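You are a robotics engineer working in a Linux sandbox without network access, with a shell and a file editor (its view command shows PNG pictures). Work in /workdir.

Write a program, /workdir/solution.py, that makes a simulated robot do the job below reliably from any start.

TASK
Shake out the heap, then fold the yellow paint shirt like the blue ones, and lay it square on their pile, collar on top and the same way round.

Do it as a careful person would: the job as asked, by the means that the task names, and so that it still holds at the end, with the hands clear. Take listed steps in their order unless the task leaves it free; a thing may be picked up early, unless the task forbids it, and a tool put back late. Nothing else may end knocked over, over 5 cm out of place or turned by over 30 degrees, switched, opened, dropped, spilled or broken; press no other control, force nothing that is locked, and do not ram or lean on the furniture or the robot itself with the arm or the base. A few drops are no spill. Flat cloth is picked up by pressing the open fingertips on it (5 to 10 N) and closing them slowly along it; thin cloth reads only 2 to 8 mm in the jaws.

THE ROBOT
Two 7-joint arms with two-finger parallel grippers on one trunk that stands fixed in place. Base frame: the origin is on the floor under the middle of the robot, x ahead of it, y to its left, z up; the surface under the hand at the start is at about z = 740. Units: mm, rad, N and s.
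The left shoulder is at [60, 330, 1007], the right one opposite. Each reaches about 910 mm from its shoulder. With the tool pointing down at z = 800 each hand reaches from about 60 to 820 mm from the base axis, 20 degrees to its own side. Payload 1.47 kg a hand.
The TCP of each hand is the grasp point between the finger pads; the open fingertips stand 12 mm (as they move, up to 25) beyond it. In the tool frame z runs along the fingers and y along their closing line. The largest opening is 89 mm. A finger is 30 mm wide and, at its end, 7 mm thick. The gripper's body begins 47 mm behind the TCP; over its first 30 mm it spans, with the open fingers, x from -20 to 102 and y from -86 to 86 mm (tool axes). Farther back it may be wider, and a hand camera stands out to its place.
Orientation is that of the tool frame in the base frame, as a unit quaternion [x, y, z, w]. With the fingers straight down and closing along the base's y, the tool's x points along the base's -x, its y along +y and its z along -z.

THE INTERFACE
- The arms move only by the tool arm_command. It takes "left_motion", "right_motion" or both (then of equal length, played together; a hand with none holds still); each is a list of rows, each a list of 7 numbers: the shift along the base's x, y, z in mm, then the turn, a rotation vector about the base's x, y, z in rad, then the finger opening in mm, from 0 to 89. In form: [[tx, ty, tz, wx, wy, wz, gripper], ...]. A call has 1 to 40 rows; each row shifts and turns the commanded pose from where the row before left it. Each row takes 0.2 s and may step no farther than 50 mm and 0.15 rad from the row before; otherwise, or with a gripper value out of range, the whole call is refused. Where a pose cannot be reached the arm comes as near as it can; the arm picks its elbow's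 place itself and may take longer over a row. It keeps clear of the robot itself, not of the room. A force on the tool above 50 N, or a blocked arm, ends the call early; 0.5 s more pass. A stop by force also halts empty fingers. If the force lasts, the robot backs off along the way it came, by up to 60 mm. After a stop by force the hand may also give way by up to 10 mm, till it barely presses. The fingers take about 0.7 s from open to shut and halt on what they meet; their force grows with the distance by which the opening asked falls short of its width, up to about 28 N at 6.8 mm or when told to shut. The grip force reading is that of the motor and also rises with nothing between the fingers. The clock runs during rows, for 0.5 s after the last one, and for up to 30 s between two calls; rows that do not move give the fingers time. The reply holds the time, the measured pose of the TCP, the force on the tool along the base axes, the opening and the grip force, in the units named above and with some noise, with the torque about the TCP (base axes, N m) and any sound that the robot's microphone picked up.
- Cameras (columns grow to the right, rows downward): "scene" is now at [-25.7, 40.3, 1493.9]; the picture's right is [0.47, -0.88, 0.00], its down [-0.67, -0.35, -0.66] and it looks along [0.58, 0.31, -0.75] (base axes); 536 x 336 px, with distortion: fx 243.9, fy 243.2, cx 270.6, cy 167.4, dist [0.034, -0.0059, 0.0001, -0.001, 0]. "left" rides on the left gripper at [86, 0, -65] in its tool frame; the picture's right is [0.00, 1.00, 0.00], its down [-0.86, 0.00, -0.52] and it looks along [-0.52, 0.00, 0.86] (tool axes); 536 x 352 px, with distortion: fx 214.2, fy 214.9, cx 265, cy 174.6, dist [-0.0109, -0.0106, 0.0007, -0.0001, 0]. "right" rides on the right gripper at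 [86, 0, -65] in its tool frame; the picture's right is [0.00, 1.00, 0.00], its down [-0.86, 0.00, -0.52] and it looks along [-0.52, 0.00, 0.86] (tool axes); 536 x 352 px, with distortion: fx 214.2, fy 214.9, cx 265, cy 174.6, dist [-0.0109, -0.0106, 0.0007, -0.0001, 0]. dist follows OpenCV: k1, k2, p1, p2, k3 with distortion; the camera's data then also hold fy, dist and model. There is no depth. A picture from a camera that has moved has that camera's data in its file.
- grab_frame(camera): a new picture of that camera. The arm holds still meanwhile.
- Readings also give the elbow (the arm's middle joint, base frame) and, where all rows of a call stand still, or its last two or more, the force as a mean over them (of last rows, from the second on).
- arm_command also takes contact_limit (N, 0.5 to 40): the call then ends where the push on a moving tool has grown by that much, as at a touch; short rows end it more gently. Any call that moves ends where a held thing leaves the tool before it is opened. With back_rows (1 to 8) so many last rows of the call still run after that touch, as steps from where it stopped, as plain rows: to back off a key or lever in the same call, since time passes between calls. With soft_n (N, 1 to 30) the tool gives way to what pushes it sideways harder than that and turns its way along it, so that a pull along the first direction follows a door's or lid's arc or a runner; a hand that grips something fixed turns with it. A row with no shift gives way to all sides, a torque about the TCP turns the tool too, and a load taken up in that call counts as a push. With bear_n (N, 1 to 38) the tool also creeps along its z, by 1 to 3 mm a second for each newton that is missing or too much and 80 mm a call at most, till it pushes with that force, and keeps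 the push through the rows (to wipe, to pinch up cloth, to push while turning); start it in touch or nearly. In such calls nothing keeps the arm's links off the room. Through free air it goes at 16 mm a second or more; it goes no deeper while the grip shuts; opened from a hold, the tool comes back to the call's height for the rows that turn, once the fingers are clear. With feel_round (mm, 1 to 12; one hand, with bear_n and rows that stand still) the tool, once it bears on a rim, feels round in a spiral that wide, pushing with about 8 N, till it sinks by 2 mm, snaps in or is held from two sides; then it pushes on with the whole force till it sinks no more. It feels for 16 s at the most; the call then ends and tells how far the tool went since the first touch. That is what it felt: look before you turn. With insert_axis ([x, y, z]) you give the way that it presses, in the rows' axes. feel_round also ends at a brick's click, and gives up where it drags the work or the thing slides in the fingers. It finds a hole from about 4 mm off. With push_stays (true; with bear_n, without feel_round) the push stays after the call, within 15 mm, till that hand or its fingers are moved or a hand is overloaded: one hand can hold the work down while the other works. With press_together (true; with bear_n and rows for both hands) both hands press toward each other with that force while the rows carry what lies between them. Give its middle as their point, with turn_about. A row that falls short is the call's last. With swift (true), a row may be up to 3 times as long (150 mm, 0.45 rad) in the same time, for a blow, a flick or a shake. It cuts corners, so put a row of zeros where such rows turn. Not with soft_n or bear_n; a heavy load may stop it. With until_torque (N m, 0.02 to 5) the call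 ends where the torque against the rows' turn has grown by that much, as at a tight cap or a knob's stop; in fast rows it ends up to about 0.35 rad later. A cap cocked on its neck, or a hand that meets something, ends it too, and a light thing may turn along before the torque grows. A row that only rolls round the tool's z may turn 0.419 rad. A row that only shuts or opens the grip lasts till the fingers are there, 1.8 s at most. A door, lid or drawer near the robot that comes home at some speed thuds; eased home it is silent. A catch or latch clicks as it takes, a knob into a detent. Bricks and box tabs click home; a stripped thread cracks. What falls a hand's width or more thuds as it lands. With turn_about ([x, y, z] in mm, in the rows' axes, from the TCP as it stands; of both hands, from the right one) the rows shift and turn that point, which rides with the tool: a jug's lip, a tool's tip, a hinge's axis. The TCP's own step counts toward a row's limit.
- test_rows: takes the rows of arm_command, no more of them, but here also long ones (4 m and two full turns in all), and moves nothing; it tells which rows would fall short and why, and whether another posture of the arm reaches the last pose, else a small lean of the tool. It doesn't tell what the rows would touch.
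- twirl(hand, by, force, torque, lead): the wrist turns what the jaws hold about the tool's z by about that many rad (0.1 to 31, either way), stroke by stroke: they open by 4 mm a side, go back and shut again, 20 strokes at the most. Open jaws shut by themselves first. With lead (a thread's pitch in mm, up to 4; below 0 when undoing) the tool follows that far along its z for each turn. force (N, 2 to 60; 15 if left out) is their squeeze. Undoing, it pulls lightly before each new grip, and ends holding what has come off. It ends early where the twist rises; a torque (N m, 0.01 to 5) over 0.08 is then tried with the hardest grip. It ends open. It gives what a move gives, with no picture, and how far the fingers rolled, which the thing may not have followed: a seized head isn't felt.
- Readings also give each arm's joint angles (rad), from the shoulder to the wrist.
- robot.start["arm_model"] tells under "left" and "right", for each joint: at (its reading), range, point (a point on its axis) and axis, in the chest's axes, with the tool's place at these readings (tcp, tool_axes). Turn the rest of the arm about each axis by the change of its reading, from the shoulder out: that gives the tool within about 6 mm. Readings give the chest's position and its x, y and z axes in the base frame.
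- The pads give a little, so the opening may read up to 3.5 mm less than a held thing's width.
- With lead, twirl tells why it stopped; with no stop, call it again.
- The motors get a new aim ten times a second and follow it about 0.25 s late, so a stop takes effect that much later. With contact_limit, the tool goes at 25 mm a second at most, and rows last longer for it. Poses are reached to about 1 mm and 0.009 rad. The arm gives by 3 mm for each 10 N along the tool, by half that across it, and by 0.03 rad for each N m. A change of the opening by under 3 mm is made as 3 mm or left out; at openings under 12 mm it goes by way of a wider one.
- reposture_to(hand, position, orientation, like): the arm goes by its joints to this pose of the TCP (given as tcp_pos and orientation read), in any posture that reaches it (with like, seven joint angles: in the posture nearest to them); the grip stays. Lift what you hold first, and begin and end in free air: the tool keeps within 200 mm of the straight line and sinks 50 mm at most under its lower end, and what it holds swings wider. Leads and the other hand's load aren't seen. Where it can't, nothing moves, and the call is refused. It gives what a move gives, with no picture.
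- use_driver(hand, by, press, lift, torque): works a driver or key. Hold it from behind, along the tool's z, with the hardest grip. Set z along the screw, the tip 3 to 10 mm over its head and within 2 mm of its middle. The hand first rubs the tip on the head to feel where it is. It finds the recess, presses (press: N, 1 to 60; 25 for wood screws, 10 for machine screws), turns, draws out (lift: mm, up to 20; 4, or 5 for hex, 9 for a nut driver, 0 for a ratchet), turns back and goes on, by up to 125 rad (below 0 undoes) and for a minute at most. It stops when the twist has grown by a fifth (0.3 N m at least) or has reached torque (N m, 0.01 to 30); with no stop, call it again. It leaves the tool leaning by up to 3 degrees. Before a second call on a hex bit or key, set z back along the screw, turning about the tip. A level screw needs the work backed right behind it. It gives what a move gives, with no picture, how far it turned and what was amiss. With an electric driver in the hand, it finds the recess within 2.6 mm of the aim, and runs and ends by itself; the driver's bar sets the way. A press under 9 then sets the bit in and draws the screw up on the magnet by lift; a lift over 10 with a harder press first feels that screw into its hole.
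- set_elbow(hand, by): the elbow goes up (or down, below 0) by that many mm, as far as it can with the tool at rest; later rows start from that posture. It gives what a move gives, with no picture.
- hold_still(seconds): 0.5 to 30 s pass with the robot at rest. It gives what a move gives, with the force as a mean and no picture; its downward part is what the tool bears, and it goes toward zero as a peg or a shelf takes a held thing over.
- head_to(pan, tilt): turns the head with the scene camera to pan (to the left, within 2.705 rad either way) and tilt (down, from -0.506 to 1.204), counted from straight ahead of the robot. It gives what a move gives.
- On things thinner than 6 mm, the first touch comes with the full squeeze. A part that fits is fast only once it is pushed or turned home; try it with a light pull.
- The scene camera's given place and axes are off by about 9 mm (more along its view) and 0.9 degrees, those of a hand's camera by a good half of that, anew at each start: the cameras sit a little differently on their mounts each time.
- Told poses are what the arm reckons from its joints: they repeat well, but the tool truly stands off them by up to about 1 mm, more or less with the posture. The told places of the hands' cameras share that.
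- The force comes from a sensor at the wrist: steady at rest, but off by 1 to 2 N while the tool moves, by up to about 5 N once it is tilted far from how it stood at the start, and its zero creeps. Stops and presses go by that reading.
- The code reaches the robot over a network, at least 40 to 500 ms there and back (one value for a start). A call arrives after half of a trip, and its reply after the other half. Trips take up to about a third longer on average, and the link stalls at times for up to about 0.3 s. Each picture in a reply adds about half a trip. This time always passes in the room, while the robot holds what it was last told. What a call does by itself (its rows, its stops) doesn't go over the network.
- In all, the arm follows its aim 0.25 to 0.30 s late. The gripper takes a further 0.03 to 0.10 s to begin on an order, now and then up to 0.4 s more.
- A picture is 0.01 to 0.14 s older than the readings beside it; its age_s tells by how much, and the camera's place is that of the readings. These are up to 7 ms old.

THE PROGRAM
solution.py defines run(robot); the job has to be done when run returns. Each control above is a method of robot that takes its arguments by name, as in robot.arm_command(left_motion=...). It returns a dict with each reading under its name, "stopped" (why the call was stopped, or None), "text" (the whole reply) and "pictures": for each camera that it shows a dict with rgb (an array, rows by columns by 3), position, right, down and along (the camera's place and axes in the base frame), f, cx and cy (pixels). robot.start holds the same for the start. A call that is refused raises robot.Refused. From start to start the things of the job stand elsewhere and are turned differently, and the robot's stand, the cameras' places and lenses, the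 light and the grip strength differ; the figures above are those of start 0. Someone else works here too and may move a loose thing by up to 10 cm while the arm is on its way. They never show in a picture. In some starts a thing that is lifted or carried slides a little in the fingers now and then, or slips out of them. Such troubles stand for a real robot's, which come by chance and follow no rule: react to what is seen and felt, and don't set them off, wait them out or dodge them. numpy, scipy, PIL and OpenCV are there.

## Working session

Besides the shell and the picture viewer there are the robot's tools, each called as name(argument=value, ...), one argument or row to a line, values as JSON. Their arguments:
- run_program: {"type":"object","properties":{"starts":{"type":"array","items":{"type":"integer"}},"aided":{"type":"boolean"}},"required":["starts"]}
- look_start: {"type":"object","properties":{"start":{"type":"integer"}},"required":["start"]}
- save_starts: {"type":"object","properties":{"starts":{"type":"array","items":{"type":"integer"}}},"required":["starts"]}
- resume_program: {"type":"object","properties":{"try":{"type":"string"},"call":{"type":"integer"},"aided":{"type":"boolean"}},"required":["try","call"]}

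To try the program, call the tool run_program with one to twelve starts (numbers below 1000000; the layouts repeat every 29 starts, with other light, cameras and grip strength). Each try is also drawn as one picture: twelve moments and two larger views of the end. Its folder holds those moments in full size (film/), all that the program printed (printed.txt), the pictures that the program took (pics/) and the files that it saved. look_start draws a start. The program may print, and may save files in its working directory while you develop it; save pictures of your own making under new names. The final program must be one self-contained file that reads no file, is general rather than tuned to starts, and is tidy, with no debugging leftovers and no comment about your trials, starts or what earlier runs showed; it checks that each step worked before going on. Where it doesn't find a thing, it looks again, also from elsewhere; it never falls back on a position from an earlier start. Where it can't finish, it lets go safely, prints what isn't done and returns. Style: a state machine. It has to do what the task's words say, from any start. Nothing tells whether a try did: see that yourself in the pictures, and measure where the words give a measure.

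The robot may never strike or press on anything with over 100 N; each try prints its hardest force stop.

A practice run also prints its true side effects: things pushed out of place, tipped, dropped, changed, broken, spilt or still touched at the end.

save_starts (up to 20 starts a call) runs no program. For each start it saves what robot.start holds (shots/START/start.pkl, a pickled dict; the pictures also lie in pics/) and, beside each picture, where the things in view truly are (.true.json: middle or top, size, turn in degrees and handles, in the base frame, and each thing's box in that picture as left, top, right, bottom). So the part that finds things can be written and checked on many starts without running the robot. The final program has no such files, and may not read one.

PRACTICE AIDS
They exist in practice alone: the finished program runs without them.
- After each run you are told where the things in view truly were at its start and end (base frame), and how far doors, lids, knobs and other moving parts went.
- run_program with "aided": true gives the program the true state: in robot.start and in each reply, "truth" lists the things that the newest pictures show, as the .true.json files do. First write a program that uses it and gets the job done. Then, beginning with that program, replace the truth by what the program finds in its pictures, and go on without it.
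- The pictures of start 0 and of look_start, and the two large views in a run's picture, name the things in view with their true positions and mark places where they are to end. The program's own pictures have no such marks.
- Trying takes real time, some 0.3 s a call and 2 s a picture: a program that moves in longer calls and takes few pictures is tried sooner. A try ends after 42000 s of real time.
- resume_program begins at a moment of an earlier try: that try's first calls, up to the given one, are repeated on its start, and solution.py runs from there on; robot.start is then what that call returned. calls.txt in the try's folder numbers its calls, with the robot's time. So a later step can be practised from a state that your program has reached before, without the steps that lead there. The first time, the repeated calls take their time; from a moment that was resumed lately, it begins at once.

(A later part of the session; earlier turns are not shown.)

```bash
            start, effort = end - [*(sweep * GAPE / 2), 0], tilt + 0.4 * abs(spin - wanted)
            if effort < least and all(stretch(hand, tip, tilt * ahead) <= FULL_STRETCH + 2 for tip in (start, end)):
                best, least = Grasp(Pose(hand, start, spin, GAPE, tilt * ahead), sweep), effort
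    return best


def hands_clear(left, right):
    """Whether two poses keep the grippers apart and the arms uncrossed."""
    balls = [pose.tcp + pose.turn.apply(BULK[:, :3]) for pose in (left, right)]
    gap = (cdist(*balls) - BULK[:, 3] - BULK[:, 3:]).min()
    line = np.degrees(wrap(heading_of(left.tip - right.tip), rad(90)))
    return gap > 18 and -25 < line < 205 and length(left.tip - right.tip) > (170 if 30 < line < 130 else 232)


class Pair:
    """Both hands side by side on one end of the folded cloth, leaning away from each other."""

    def __init__(self, middle, across, half, inward, gape, cant):
        """Across heads from the right hand to the left; cant lowers the finger that sweeps."""
        self.half, self.grasps = half, []
        for hand, side, tilts in ((LEFT, 1, [-16]), (RIGHT, -1, range(22, 41, 3))):
            for tilt in rad(tilts):
                height = 10 + 15 * abs(np.sin(tilt)) + gape / 2 * np.sin(cant)
                tip = [*(middle + side * half * unit(across) - inward * gape / 2), TABLE + height]
                lean = tilt * unit(across) + cant * inward
                if stretch(hand, tip, lean) <= FULL_STRETCH:
                    break
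            pose = Pose(hand, tip, wrap(across, rad(45)), gape, least_lean(hand, tip, lean, FULL_STRETCH))
            self.grasps.append(Grasp(pose, inward))

    def at(self, middle, across, height, dodge=0.0):
        """The shut hands elsewhere; dodge leans the right wrist back, out from under the left forearm."""
        poses = []
        for hand, side, tilt, roll in ((LEFT, 1, rad(-16), 0), (RIGHT, -1, rad(22), dodge)):
            tip = [*(middle + side * self.half * unit(across)), TABLE + height]
            lean = tilt * unit(across) + roll * unit(across + np.pi / 2)
            poses.append(Pose(hand, tip, wrap(across, rad(45)), 0, least_lean(hand, tip, lean, FULL_STRETCH)))
        return poses


class Arms:
    """Turns poses into rows, and keeps track of where the hands were sent."""

    def __init__(self, robot):
        self.robot, self.reading, self.pose = robot, robot.start, {}
        for hand, way in ((LEFT, 1), (RIGHT, -1)):
            wrist = way * self.reading[hand + "_joint angles"][6]
            self.measure(hand, bearing(hand, self.reading[hand + "_tcp_pos"]) + wrist, self.reading[hand + "_width"])

    def measure(self, hand, spin_near, opening):
        turn = Rotation.from_quat(self.reading[hand + "_orientation"])
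        along = turn.as_matrix()[:, 2]
        lean = along[:2] / np.sinc(np.arccos(np.clip(-along[2], -1, 1)) / np.pi)
        spin = heading_of((Rotation.from_rotvec([-lean[1], lean[0], 0]) * turn).as_matrix()[:, 0])
        tip = np.array(self.reading[hand + "_tcp_pos"]) + TIP * along
        self.pose[hand] = Pose(hand, tip, wrap(spin, spin_near), min(opening, 89), lean)

    def path_through(self, hands, stations):
        path = [{hand: self.pose[hand] for hand in hands}]
        for *poses, step in stations:
            start = path[-1]
            goal = {**start, **{p.hand: p for p in poses}}
            for count in range(1, 200):
                part = [{h: start[h].toward(goal[h], k / count) for h in hands} for k in range(count + 1)]
                rows = np.array([a[h].row_to(b[h]) for a, b in zip(part, part[1:]) for h in hands])
                shift, turn = (np.linalg.norm(rows[:, k:k + 3], axis=1).max() for k in (0, 3))
                if shift <= step and turn <= (0.38 if step > 48 else 0.14):
                    break
            path += part[1:]
        return path

    def move(self, *stations, **options):
        """Pass through stations, each a tuple of poses and, last, the longest step in mm on the way there."""
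        hands = [hand for hand in HANDS if any(p.hand == hand for *poses, _ in stations for p in poses)]
        path = self.path_through(hands, stations)
        if any(step > 48 for *_, step in stations):
            options["swift"] = True
        for first in range(0, len(path) - 1, 40):
            part = path[first:first + 41]
            motions = {h + "_motion": [a[h].row_to(b[h]).tolist() for a, b in zip(part, part[1:])] for h in hands}
            try:
                self.reading = self.robot.arm_command(**motions, **options)
            except self.robot.Refused as refusal:
                raise Interrupted(refusal) from refusal
            stopped = self.reading["stopped"]
            for hand in hands:
                goal = self.pose[hand] = part[-1][hand]
                settled = length(motions[hand + "_motion"][-1][:3]) < 25
                astray = length(goal.tcp - self.reading[hand + "_tcp_pos"]) > 15
                if stopped or settled or astray:
                    self.measure(hand, goal.spin, goal.opening)
            if stopped and "contact_limit" in options:
                return
            if stopped:
                raise Interrupted(stopped)

    def holds(self, hand):
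        return self.pose[hand].opening < 10 and 0.8 < self.reading[hand + "_width"] < 25

    def require_hold(self, *hands):
        for hand in hands:
            if not self.holds(hand):
                raise Interrupted(f"the cloth is not in the {hand} hand")

    def pinch(self, *grasps, feel=False):
        """Press the open fingertips on the cloth and close them slowly along it; feel for its height where unsure."""
        def above(height):
            return [grasp.pose.shifted(z=height) for grasp in grasps]

        if feel:
            self.move((*above(200), 110), (*above(140), 40))
            self.move((*above(0), 20), contact_limit=3)
        else:
            self.move((*above(100), 110), (*above(22), 80), (*above(0), 24))
        start = [self.pose[grasp.pose.hand] for grasp in grasps]
        stations = [(*start, 48)] * 4
        for share in (0.75, 0.52, 0.32, 0, 0):
            nudge = 0.3 * (len(stations) % 2)  # a row that only shuts the grip would last much longer
            stations.append((*[p.shifted(*(g.sweep * (p.opening * (1 - share) - 4) / 2 + nudge), opening=p.opening * share)
                               for p, g in zip(start, grasps)], 48))
        self.move(*stations, bear_n=7)
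        for pose in start:
            self.pose[pose.hand] = self.pose[pose.hand].shifted(z=-3)
        self.require_hold(*[pose.hand for pose in start])

    def letting_go(self):
        """The stations that open the shut hands and lift both clear."""
        opened = [p.shifted(opening=30) for p in self.pose.values() if p.opening < 10]
        low = [p for p in self.pose.values() if p.height < 170]
        lifted = [p.shifted(z=40, opening=44) for p in low]
        clear = [p.shifted(y=-70 * (p.hand == RIGHT), z=130, opening=44) for p in low]
        return [(*opened, 48)] * (2 if opened else 0) + [(*lifted, 48), (*clear, 100)] * bool(low)

    def line_of_hands(self):
        apart = self.pose[LEFT].tip - self.pose[RIGHT].tip
        return wrap(heading_of(apart), rad(90)), length(apart)


def shaking(poses, times):
    up, down = (*poses, 120), (*[p.shifted(z=-100) for p in poses], 120)
    return [up] + [down, down, up, up] * times


def flap_stations(pair, side, reach, line):
    """Stations that carry a side over its fold line; reach is how far from the middle each hand holds it."""
    stations = []
    for share in (0.2, 0.4, 0.6, 0.8, 1):
        at = [(side * (line[hand] + (reach[hand] - line[hand]) * np.cos(share * np.pi) + 10 * share),
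               8 + 0.85 * (reach[hand] - line[hand]) * np.sin(share * np.pi) + loft * share)
              for hand, loft in ((RIGHT, 10), (LEFT, 15))]
        stations.append((*pair(*at), 42))
    return stations


# ---------------------------------------------------------------- the job

MOST_LIFTS, MOST_SETBACKS = 24, 14
LAID_HEADING = rad(88)  # from hem to collar, as the shirt lies for folding
HALF_STRIP = FOLDED[0] / 2 - 3  # folded cloth widens and lengthens a little as it is carried
PARCEL_LENGTH = FOLDED[1] - 6


class Job:
    """A state machine: each state checks what it finds, does one step and returns the next state.

    survey -> shake_out -> assess <-> lay_by_ends / lay_by_side, till the shirt lies flat, face down and with its
    near side folded in -> fold_far_side -> fold_in_half -> stack -> inspect. An untidy result is shaken out again.
    """

    def __init__(self, robot):
        self.robot, self.arms = robot, Arms(robot)
        self.mount_error = np.zeros(6)
        self.front = self.pile = self.free_from = None
        self.shirt = self.frame = self.grasps = self.resume = None
        self.lays, self.lifts, self.setbacks, self.extra_depth = [], 0, 0, 0

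    def run(self):
        state = self.survey
        while state:
            note(state.__name__)  #DEV
            try:
                state = state()
            except Interrupted as reason:
                note("interrupted", reason)  #DEV
                print(f"{state.__name__} broke off: {str(reason)[:90]}")
                if state == self.give_up:
                    return
                self.setbacks += 1
                self.extra_depth = (self.extra_depth + 5) % 15
                self.resume = state if state in (self.survey, self.fold_in_half, self.stack, self.inspect) else self.assess
                state = self.recover if self.setbacks <= MOST_SETBACKS else self.give_up

    # -- looking

    def parking(self, y=-170.0):
        return self.arms.pose[RIGHT].to([370, y], 270, spin=rad(50), opening=GAPE)

    def look(self, xy, height):
        """Let go, park the right hand and take a picture from above a point with the left one."""
        eye = self.arms.pose[LEFT].to(np.asarray(xy) - [50, 0], height, spin=0, opening=89, lean=[rad(18), 0])
        station = (eye, self.parking(min(-170, xy[1] - 250)), 120)
        self.arms.move(*self.arms.letting_go(), station, station)
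        return remounted(self.robot.grab_frame(camera=LEFT)["pictures"][LEFT], self.mount_error)

    def note_pile(self, picture):
        self.pile = find_pile(picture) or self.pile
        if self.pile:
            self.free_from = max(105, *(self.pile.place(u, v)[1] for u in (-97, 97) for v in (-117, 117)))

    def look_at_shirt(self, xy, height, level):
        """Find the shirt as it lies at a level above the table; look from elsewhere too if it is not in view."""
        middle = np.array([self.front + 260, self.free_from + 280])
        for place, up in ((xy, height), (middle, 500), (self.pile.origin + [60, 60], 480), (middle + [0, 150], 500)):
            self.picture = self.look(place, up)
            self.shirt = Shirt(self.picture, TABLE + level)
            if self.shirt.found:
                return self.shirt
        raise Interrupted("the shirt is not in view")

    def survey(self):
        """Find the table's edge, the pile and the heap, and learn how the camera sits."""
        for xy in ([510, 300], [440, 150], [560, 50], [400, 400]):
            picture = self.look(xy, 500)
            if self.front is None:
                self.front = find_front_edge(picture)
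                if self.front is not None:
                    self.mount_error = find_mount_error([self.robot.start["pictures"][LEFT], picture], self.front)
                    picture = remounted(picture, self.mount_error)
            self.note_pile(picture)
            if self.front is not None and self.pile:
                note("front", self.front, "pile", self.pile.origin.round(), "%.0f" % np.degrees(self.pile.heading), "%.0f" % self.free_from, self.mount_error.round(3))  #DEV
                self.shirt = Shirt(picture)
                return self.shake_out if self.shirt.found else self.assess
        print("Not done: nothing was folded, since the pile or the table's edge was not found.")
        return None

    def assess(self):
        """Look at the shirt on the table and choose how to open it further."""
        former_area = self.shirt.area if self.shirt.found else 0
        shirt = self.look_at_shirt([self.front + 260, self.free_from + 280], 500, 5)
        self.note_pile(self.picture)
        laid_by_side = self.lays[-1:] == [self.lay_by_side]
        self.frame, score, misfit = shirt.fit_pattern(LAID_HEADING if laid_by_side else None)
        flat = self.lies_flat(misfit)
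        note("score %.2f area %.0f print %.0f heading %.0f" % (score, shirt.area, area(shirt.ink), np.degrees(self.frame.heading)), shirt=shirt, frame=self.frame)  #DEV
        if flat and area(shirt.ink) < 400:
            return self.fold_far_side
        if self.lifts >= MOST_LIFTS:
            return self.give_up
        if self.arms.reading["clock"] > V.get("limit", 1e9): return self.give_up  #DEV
        if not self.lifts or len(self.lays) >= 8:
            return self.shake_out
        self.grasps = score > (0.2 if laid_by_side else 0.26) and shirt.area > 54000 and self.choose_side()
        if self.grasps:
            return self.lay_by_side
        no_gain = self.lays[-2:] == [self.lay_by_ends] * 2 and shirt.area < 1.1 * former_area
        self.grasps = not no_gain and self.choose_ends()
        if self.grasps:
            return self.lay_by_ends
        if score > 0.35:
            tips = [self.frame.place(SLEEVE_TIP * [side, 1]) for side in (1, -1)]
            shirt.corners.sort(key=lambda corner: min(length(corner.place - tip) for tip in tips))
        return self.shake_out

    def lies_flat(self, misfit):
        """Whether the hem, the far side, the far sleeve and the collar lie as in the pattern, with the near side folded in."""
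        u, v = RIM.T
        parts = (u > -70) & (v < 5), (u > 100) & (v < 225), (u > 150) & (v >= 225), (u > -60) & (v > 375)
        shares = [(misfit[part] < 20).mean() for part in parts]
        near = np.array([-self.shirt.span(self.frame, 0, level)[0] for level in (40, 130, 220, 300, 360)])
        note("shares", np.round(shares, 2), "near", np.round(near))  #DEV
        return (min(shares) > 0.7 and np.abs(near - HALF_STRIP).max() < 24 and abs(near.mean() - HALF_STRIP) < 16
                and np.ptp(near) < 32 and abs(self.frame.heading - LAID_HEADING) < rad(20))

    # -- choosing where to take hold

    def usable(self, *grasps):
        """Whether the grasps are within reach, on the free part of the table and clear of each other."""
        def free(xy):
            ahead, along = xy - [self.front, self.free_from]
            clear_of_pile = (np.abs(self.pile.local(xy)) > FOLDED / 2 + 28).any()
            return clear_of_pile and -15 < ahead < 560 and (75 if ahead > 310 else -10) < along < 600

        return (all(grasp and all(map(free, grasp.pose.fingertips())) for grasp in grasps)
                and (len(grasps) == 1 or hands_clear(*[grasp.pose for grasp in grasps])))

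    def choose_side(self):
        """The sleeve and the hem corner of one side, for the left and the right hand."""
        shirt, frame, choices = self.shirt, self.frame, []
        for side in (1, -1):
            mirror = np.array([side, 1])
            hem, tip = frame.place(HEM_CORNER * mirror), frame.place(SLEEVE_TIP * mirror)
            hem_seen, tip_seen = shirt.nearest_edge(hem), shirt.nearest_edge(tip)
            hem_off, tip_off = length(hem_seen - hem), length(tip_seen - tip)
            hem_seen = next((c.place for c in shirt.corners if length(c.place - hem) < hem_off + 25), hem_seen)
            at = {RIGHT: hem_seen + frame.place(HEM_GRIP * mirror) - hem, LEFT: tip_seen + frame.place(SLEEVE_GRIP * mirror) - tip}
            ends = [c for c in shirt.corners if length(c.place - tip) < 90 and side * frame.local(c.place)[0] > 180]
            if tip_off > 22 and ends:
                at[LEFT], tip_off = max(ends, key=lambda c: side * frame.local(c.place)[0]).inside(30), min(tip_off, 45)
            if hem_off > 120 or tip_off > 50:
                continue
            grasps = [plan_grasp(hand, shirt.nearest_inside(at[hand], 16 + self.extra_depth), frame.heading,
                                 -side * frame.u, wrap(rad(80) - frame.heading)) for hand in HANDS]
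            if self.usable(*grasps):
                choices.append((hem_off + 2 * tip_off + 60 * (side < 0), grasps))
        return min(choices, key=lambda choice: choice[0])[1] if choices else None

    def choose_ends(self):
        """The two corners that lie farthest apart, where the hands can take them."""
        choices = []
        for left in self.shirt.corners[:7]:
            for right in self.shirt.corners[:7]:
                apart = left.place - right.place
                if length(apart) < 380:
                    continue
                turn = wrap(rad(75) - heading_of(apart))
                grasps = [plan_grasp(hand, c.inside(22 + self.extra_depth), heading_of(c.inward), turn=turn)
                          for hand, c in zip(HANDS, (left, right))]
                if self.usable(*grasps):
                    choices.append((length(apart) - 300 * (left.bluntness + right.bluntness) - 30 * abs(turn), grasps))
        return max(choices, key=lambda choice: choice[0])[1] if choices else None

    # -- opening the shirt

    def shake_out(self):
        """Take the shirt by a corner that lies on the free table."""
        for corner in self.shirt.corners:
            grasp = plan_grasp(LEFT, corner.inside(22 + self.extra_depth), heading_of(corner.inward))
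            if self.usable(grasp):
                self.arms.pinch(grasp)
                return self.shake
        return self.pick_up

    def pick_up(self):
        """Take the shirt from wherever else it lies, such as the pile."""
        place = np.clip(points(self.shirt.mask).mean(0), [self.front + 100, -150], [self.front + 450, 700])
        shirt = self.look_at_shirt(place, 420, PILE_HEIGHT)
        spot = shirt.nearest_inside(shirt.edge[np.argmax(shirt.edge.sum(1))], 45)
        grasp = spot[0] > self.front + 20 and plan_grasp(LEFT, spot, bearing(LEFT, spot))
        if not grasp:
            return self.give_up
        self.arms.pinch(grasp, feel=True)
        return self.shake

    def shake(self):
        """Lift the shirt with the left hand, shake it and draw it out along the table."""
        self.lifts, self.lays = self.lifts + 1, []
        hand = self.arms.pose[LEFT]
        tail = np.array([self.front + 140, self.free_from + 75])
        head = tail + 450 * unit(rad(75))
        high = hand.to(tail + [40, 20], 595, spin=rad(10), lean=[rad(40), 0])
        self.arms.move((hand.shifted(z=120), 120), *shaking([high], 2))
        self.arms.require_hold(LEFT)
        self.arms.move((high.to(tail, 480, lean=[rad(25), 0]), 65), (high.to((tail + head) / 2, 245), 65), (high.to(head, 22), 65))
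        return self.assess

    def hold_up(self, pair, span, slack):
        """Lift the cloth with both hands and draw it taut between them; gives the span."""
        lifted, high = [self.arms.pose[hand].shifted(z=110) for hand in HANDS], pair(span)
        stations = [(*lifted, 110)]
        for share in (0.25, 0.5, 0.75):
            left, right = (a.toward(b, share) for a, b in zip(lifted, high))
            apart = left.tip - right.tip
            widen = max(min(span, 300) / length(apart) - 1, 0)
            stations.append((left.shifted(*apart * widen), right, 110))
        self.arms.move(*stations, (*high, 110), (*high, 110))
        self.arms.require_hold(*HANDS)
        self.arms.move((*pair(span + slack), 6), contact_limit=2)
        self.arms.require_hold(*HANDS)
        note("span", self.arms.line_of_hands()[1], scene=True)  #DEV
        return self.arms.line_of_hands()[1] - 8

    def lay_by_ends(self):
        """Stretch the shirt between two far corners, shake it and draw it down toward the robot."""
        self.arms.pinch(*self.grasps)
        self.lifts, self.lays = self.lifts + 1, self.lays + [self.lay_by_ends]
        held, (line, span) = dict(self.arms.pose), self.arms.line_of_hands()
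        end = np.array([self.front + 60, self.free_from + 45])
        heading = min(rad(np.arange(78, 63, -2)),  # so that the right hand can reach the far hem afterwards
                      key=lambda a: max(length(Frame(end, a).place(285, 125) - SHOULDER[RIGHT][:2]), 800))

        def pair(right, height, span):
            ends = {RIGHT: right, LEFT: right + span * unit(heading)}
            return [held[hand].to(ends[hand], height, held[hand].spin + heading - line) for hand in HANDS]

        start = end + min(265, far_limit(end[1] - 50) - end[0]) * unit(heading - np.pi / 2)
        span = self.hold_up(lambda d: pair(start - [50, 0] + (240 - d / 2) * unit(heading), 350, d), span - 10, max(40, 540 - span))
        self.arms.move(*shaking(pair(start, 350, span), 1), (*pair(start, 300, span), 60),
                       (*pair(0.4 * start + 0.6 * end, 135, span), 55), (*pair(end, 18, span), 50))
        return self.assess

    def lay_by_side(self):
        """Hang the shirt by one side, lay it flat toward the robot and fold the held side in."""
        self.arms.pinch(*self.grasps)
        self.lifts, self.lays = self.lifts + 1, self.lays + [self.lay_by_side]
        held, (_, span) = dict(self.arms.pose), self.arms.line_of_hands()
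        goal = Frame([max(self.front + 135, 385), self.free_from + 55], LAID_HEADING)

        def pair(right, left, span):
            """Each hand by its u and its height, a span apart."""
            across, up = np.subtract(left, right)
            along = np.sqrt(max(span ** 2 - across ** 2 - up ** 2, 100 ** 2))
            turn = goal.heading - self.frame.heading - (np.arctan2(across, along) if right[0] > -50 else 0)
            return [held[LEFT].to(goal.place(left[0], HEM_GRIP[1] + along), left[1], held[LEFT].spin + turn),
                    held[RIGHT].to(goal.place(right[0], HEM_GRIP[1]), right[1], held[RIGHT].spin + turn)]

        far = min(far_limit(goal.origin[1] + HEM_GRIP[1]) - goal.origin[0], 235)
        span = max(span - 10, 285)
        span = self.hold_up(lambda d: pair((far - 20, 430), (far + 60, 520), d), span, max(30, 350 - span))
        high = pair((far, 425), (far + 115, 515), span)
        down = [((far - 25, 275), (far - 40, 342)), ((45, 205), (0, 268)), ((-55, 118), (-112, 187)), ((-111, 42), (-184, 102))]
        self.arms.move(*shaking(high, 1), (*high, 100), (*pair((far, 380), (far + 105, 470), span), 50),
                       *[(*pair(right, left, span), 55) for right, left in down])
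        self.arms.require_hold(*HANDS)
        reach, line = {LEFT: SLEEVE_GRIP[0], RIGHT: HEM_GRIP[0]}, {LEFT: HALF_STRIP + 18, RIGHT: HALF_STRIP - 4}
        self.arms.move(*flap_stations(lambda right, left: pair(right, left, span - 8), -1, reach, line)[1:])
        return self.assess

    # -- folding

    def fold_far_side(self):
        """Fold the far side in, making up for half of what the near side is off."""
        frame, shirt = self.frame, self.shirt
        hem = np.array([shirt.span(frame, 0, 25)[1], shirt.span(frame, 1, 110)[0]])
        tip = frame.local(shirt.nearest_edge(frame.place(SLEEVE_TIP)))
        grip = {RIGHT: hem + HEM_GRIP - HEM_CORNER + self.extra_depth * np.array([-0.6, 0.6]),
                LEFT: tip + SLEEVE_GRIP - SLEEVE_TIP - [0.6 * self.extra_depth, 0]}
        grasps = [plan_grasp(hand, frame.place(grip[hand]), frame.heading, -frame.u) for hand in HANDS]
        if not all(grasps):
            return self.shake_out
        self.arms.pinch(*grasps)
        held = dict(self.arms.pose)

        def pair(right, left):
            return [held[h].to(frame.place(u, grip[h][1]), height) for h, (u, height) in ((LEFT, left), (RIGHT, right))]

        line = {hand: HALF_STRIP + (HALF_STRIP + shirt.span(frame, 0, level)[0]) / 2 + allowance
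                for hand, level, allowance in ((LEFT, 330, 7), (RIGHT, 30, -5))}
        self.arms.move(*flap_stations(pair, 1, {hand: grip[hand][0] for hand in HANDS}, line))
        return self.fold_in_half

    def fold_in_half(self):
        """Draw the strip toward the pile by its hem, and lay the hem over onto the collar half."""
        shirt = self.look_at_shirt(self.frame.place(0, 210), 380, 10)
        box = shirt.box(self.frame.heading)
        note("strip %.0f x %.0f bulge %.0f fill %.2f" % box[1:], np.round([shirt.span(box.frame, 0, v) for v in (30, 120, 210, 300, 370)]).tolist(), shirt=shirt)  #DEV
        if abs(box.width - 2 * HALF_STRIP) > 19 or not 395 < box.length < 440 or box.bulge > 15 or box.fill < 0.9:
            print(f"The strip is untidy: {box.width:.0f} x {box.length:.0f} mm, {box.bulge:.0f} mm sticking out.")
            return self.start_over
        frame = self.frame = box.frame
        across, grip, fold = frame.heading - np.pi / 2, 24 + self.extra_depth / 2, box.length - PARCEL_LENGTH
        sides = shirt.span(frame, 0, grip)
        pair = Pair(frame.place(np.mean(sides), grip), across, max(np.ptp(sides) / 2 - 24, 58), frame.v, GAPE, rad(3))
        self.arms.pinch(*pair.grasps)
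        fold_at = fold - (frame.place(0, fold)[1] - self.free_from - 60)
        radius = fold - 5 - grip
        start = fold_at - 5 - radius
        stations = [(*pair.at(frame.place(0, v), across, height), 40) for v, height in ((15, 45), (-25, 75), (start + 6, 75))]
        stations += [(*pair.at(frame.place(0, start + radius * (1 - np.cos(t))), across,
                               8 + 0.88 * radius * np.sin(t) + 8 * t, rad(22) * np.sin(t)), 46)
                     for t in rad(np.arange(45, 181, 15))]
        self.arms.move(*stations)
        self.frame = Frame(frame.place(0, fold_at), frame.heading)
        return self.stack

    def stack(self):
        """Lift the folded shirt by the corners of its fold and lay it on the pile, which turns it face up."""
        shirt = self.look_at_shirt(self.frame.place(0, 20), 420, 14)
        self.note_pile(self.picture)
        box = shirt.box(self.frame.heading)
        note("parcel %.0f x %.0f bulge %.0f fill %.2f" % box[1:], box.frame.origin.round(), "%.0f" % np.degrees(box.frame.heading), "pile", self.pile.origin.round(), "%.0f" % np.degrees(self.pile.heading), shirt=shirt)  #DEV
        if (np.abs([box.width, box.length] - FOLDED) > [24, 28]).any() or box.bulge > 22 or box.fill < 0.86:
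            print(f"The folded shirt is untidy: {box.width:.0f} x {box.length:.0f} mm, {box.bulge:.0f} mm sticking out.")
            return self.start_over
        frame, pile = box.frame, self.pile
        self.frame, across, goal = frame, frame.heading - np.pi / 2, pile.heading + np.pi / 2
        depth = 26 + self.extra_depth / 2
        grip = np.mean([shirt.span(frame, 1, u)[0] for u in (-70, 70)]) + depth
        sides, hang = shirt.span(frame, 0, grip), box.length - grip
        pair = Pair(frame.place(np.mean(sides), grip), across, max(np.ptp(sides) / 2 - 22, 58), frame.v, 52, rad(5))
        self.arms.pinch(*pair.grasps)
        lifted = frame.place(0, grip + 50)
        self.arms.move((*pair.at(frame.place(0, grip + 10), across, 60), 40), (*pair.at(lifted, across, hang - 40, rad(22)), 40),
                       (*pair.at((lifted + pile.origin + [0, 200]) / 2, (across + goal) / 2, PILE_HEIGHT + hang + 30, rad(11)), 40))
        self.arms.require_hold(*HANDS)
        note("hanging", scene=True)  #DEV
        far = (hang + depth) / 2 - 8
        path = [(25, hang + 30), (20, hang - 5), (-25, hang - 35), (-90, hang - 85), (25 - hang, 50), (-9 - hang, 16)]
        self.arms.move(*[(*pair.at(pile.place(0, far + v), goal, PILE_HEIGHT + height), 35) for v, height in path])
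        note("laid", scene=True)  #DEV
        return self.inspect

    def inspect(self):
        """Measure the shirt on the pile."""
        shirt = self.look_at_shirt(self.pile.origin, 380, PILE_HEIGHT + 12)
        box, outline = shirt.box(self.pile.heading), self.pile.local(shirt.edge)
        edges_off = np.abs(np.r_[outline.min(0) + FOLDED / 2, outline.max(0) - FOLDED / 2]).max()
        askew = abs(np.degrees(box.frame.heading - self.pile.heading))
        blue_showing = area(morph(shirt.view.blue & ~shirt.mask, cv2.MORPH_OPEN, 8))
        face_up = area(shirt.ink) > 2500 and abs(box.frame.local(points(hull_of(shirt.ink)).mean(0))[0]) < 18
        note("stacked %.0f x %.0f bulge %.0f fill %.2f" % box[1:], "edges", np.r_[outline.min(0) + FOLDED / 2, outline.max(0) - FOLDED / 2].round(), "askew %.0f blue %.0f ink %.0f" % (askew, blue_showing, area(shirt.ink)), face_up, shirt=shirt, scene=True)  #DEV
        print(f"On the pile: {box.width:.0f} x {box.length:.0f} mm, edges within {edges_off:.0f} mm, {box.bulge:.0f} mm sticking out.")
        neat = (np.abs([box.width, box.length] - FOLDED) < 21).all() and box.bulge < 15 and box.fill > 0.88
        if V.pop("again", 0): return self.start_over  #DEV
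        if neat and face_up and edges_off < 21 and askew < 7 and blue_showing < 3500:
            print("Done.")
            return None
        return self.start_over

    # -- when a step fails

    def start_over(self):
        if self.arms.reading["clock"] > V.get("limit", 1e9): return self.give_up  #DEV
        return self.shake_out if self.lifts <= MOST_LIFTS - 4 else self.give_up

    def set_down(self):
        """Lower cloth that still hangs from a hand onto the free table."""
        holding = [hand for hand in HANDS if self.arms.holds(hand) and self.arms.pose[hand].height > 90]
        if not holding:
            return
        left, right = self.arms.pose[LEFT], self.arms.pose[RIGHT]
        if LEFT in holding:
            keeper, other, away = left, right, self.parking()
            over, down = np.array([self.front + 200, self.free_from + 170]), [0, 200]
        else:
            keeper, other = right, left
            away = left.to([self.front + 260, self.free_from + 560], max(left.height, 300), opening=GAPE)
            over, down = np.array([self.front + 170, self.free_from + 150]), [-40, -30]
        opened = other.shifted(opening=GAPE)
        self.arms.move((opened, 48), (opened, 48), (opened.shifted(y=70 if other is left else -70, z=50), 70), (away, 100))
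        self.arms.move((keeper.shifted(z=max(300 - keeper.height, 0)), 70), (keeper.to(over, 500), 70), (keeper.to(over + down, 60), 55))

    def recover(self):
        self.set_down()
        return self.resume

    def give_up(self):
        print("Not done: the yellow shirt does not lie neatly folded and square on the pile.")
        self.set_down()
        self.arms.move(*self.arms.letting_go())
        return None


def run(robot):
    import sys; sys.path.insert(0, "/workdir/dev"); import devlog  #DEV
    robot = devlog.attach(robot, globals())  #DEV
    Job(robot).run()
    devlog.finish()  #DEV
E
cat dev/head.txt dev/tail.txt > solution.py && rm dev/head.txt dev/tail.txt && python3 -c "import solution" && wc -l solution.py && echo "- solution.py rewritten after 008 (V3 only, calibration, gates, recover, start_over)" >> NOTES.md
```

```text
{'position': 'ndarray', 'right': 'ndarray', 'down': 'ndarray', 'along': 'ndarray', 'f': 'float', 'cx': 'float', 'cy': 'float', 'fy': 'float', 'dist': 'ndarray', 'model': 'str', 'age_s': 'float', 'rgb': 'ndarray'}
1010 solution.py
```

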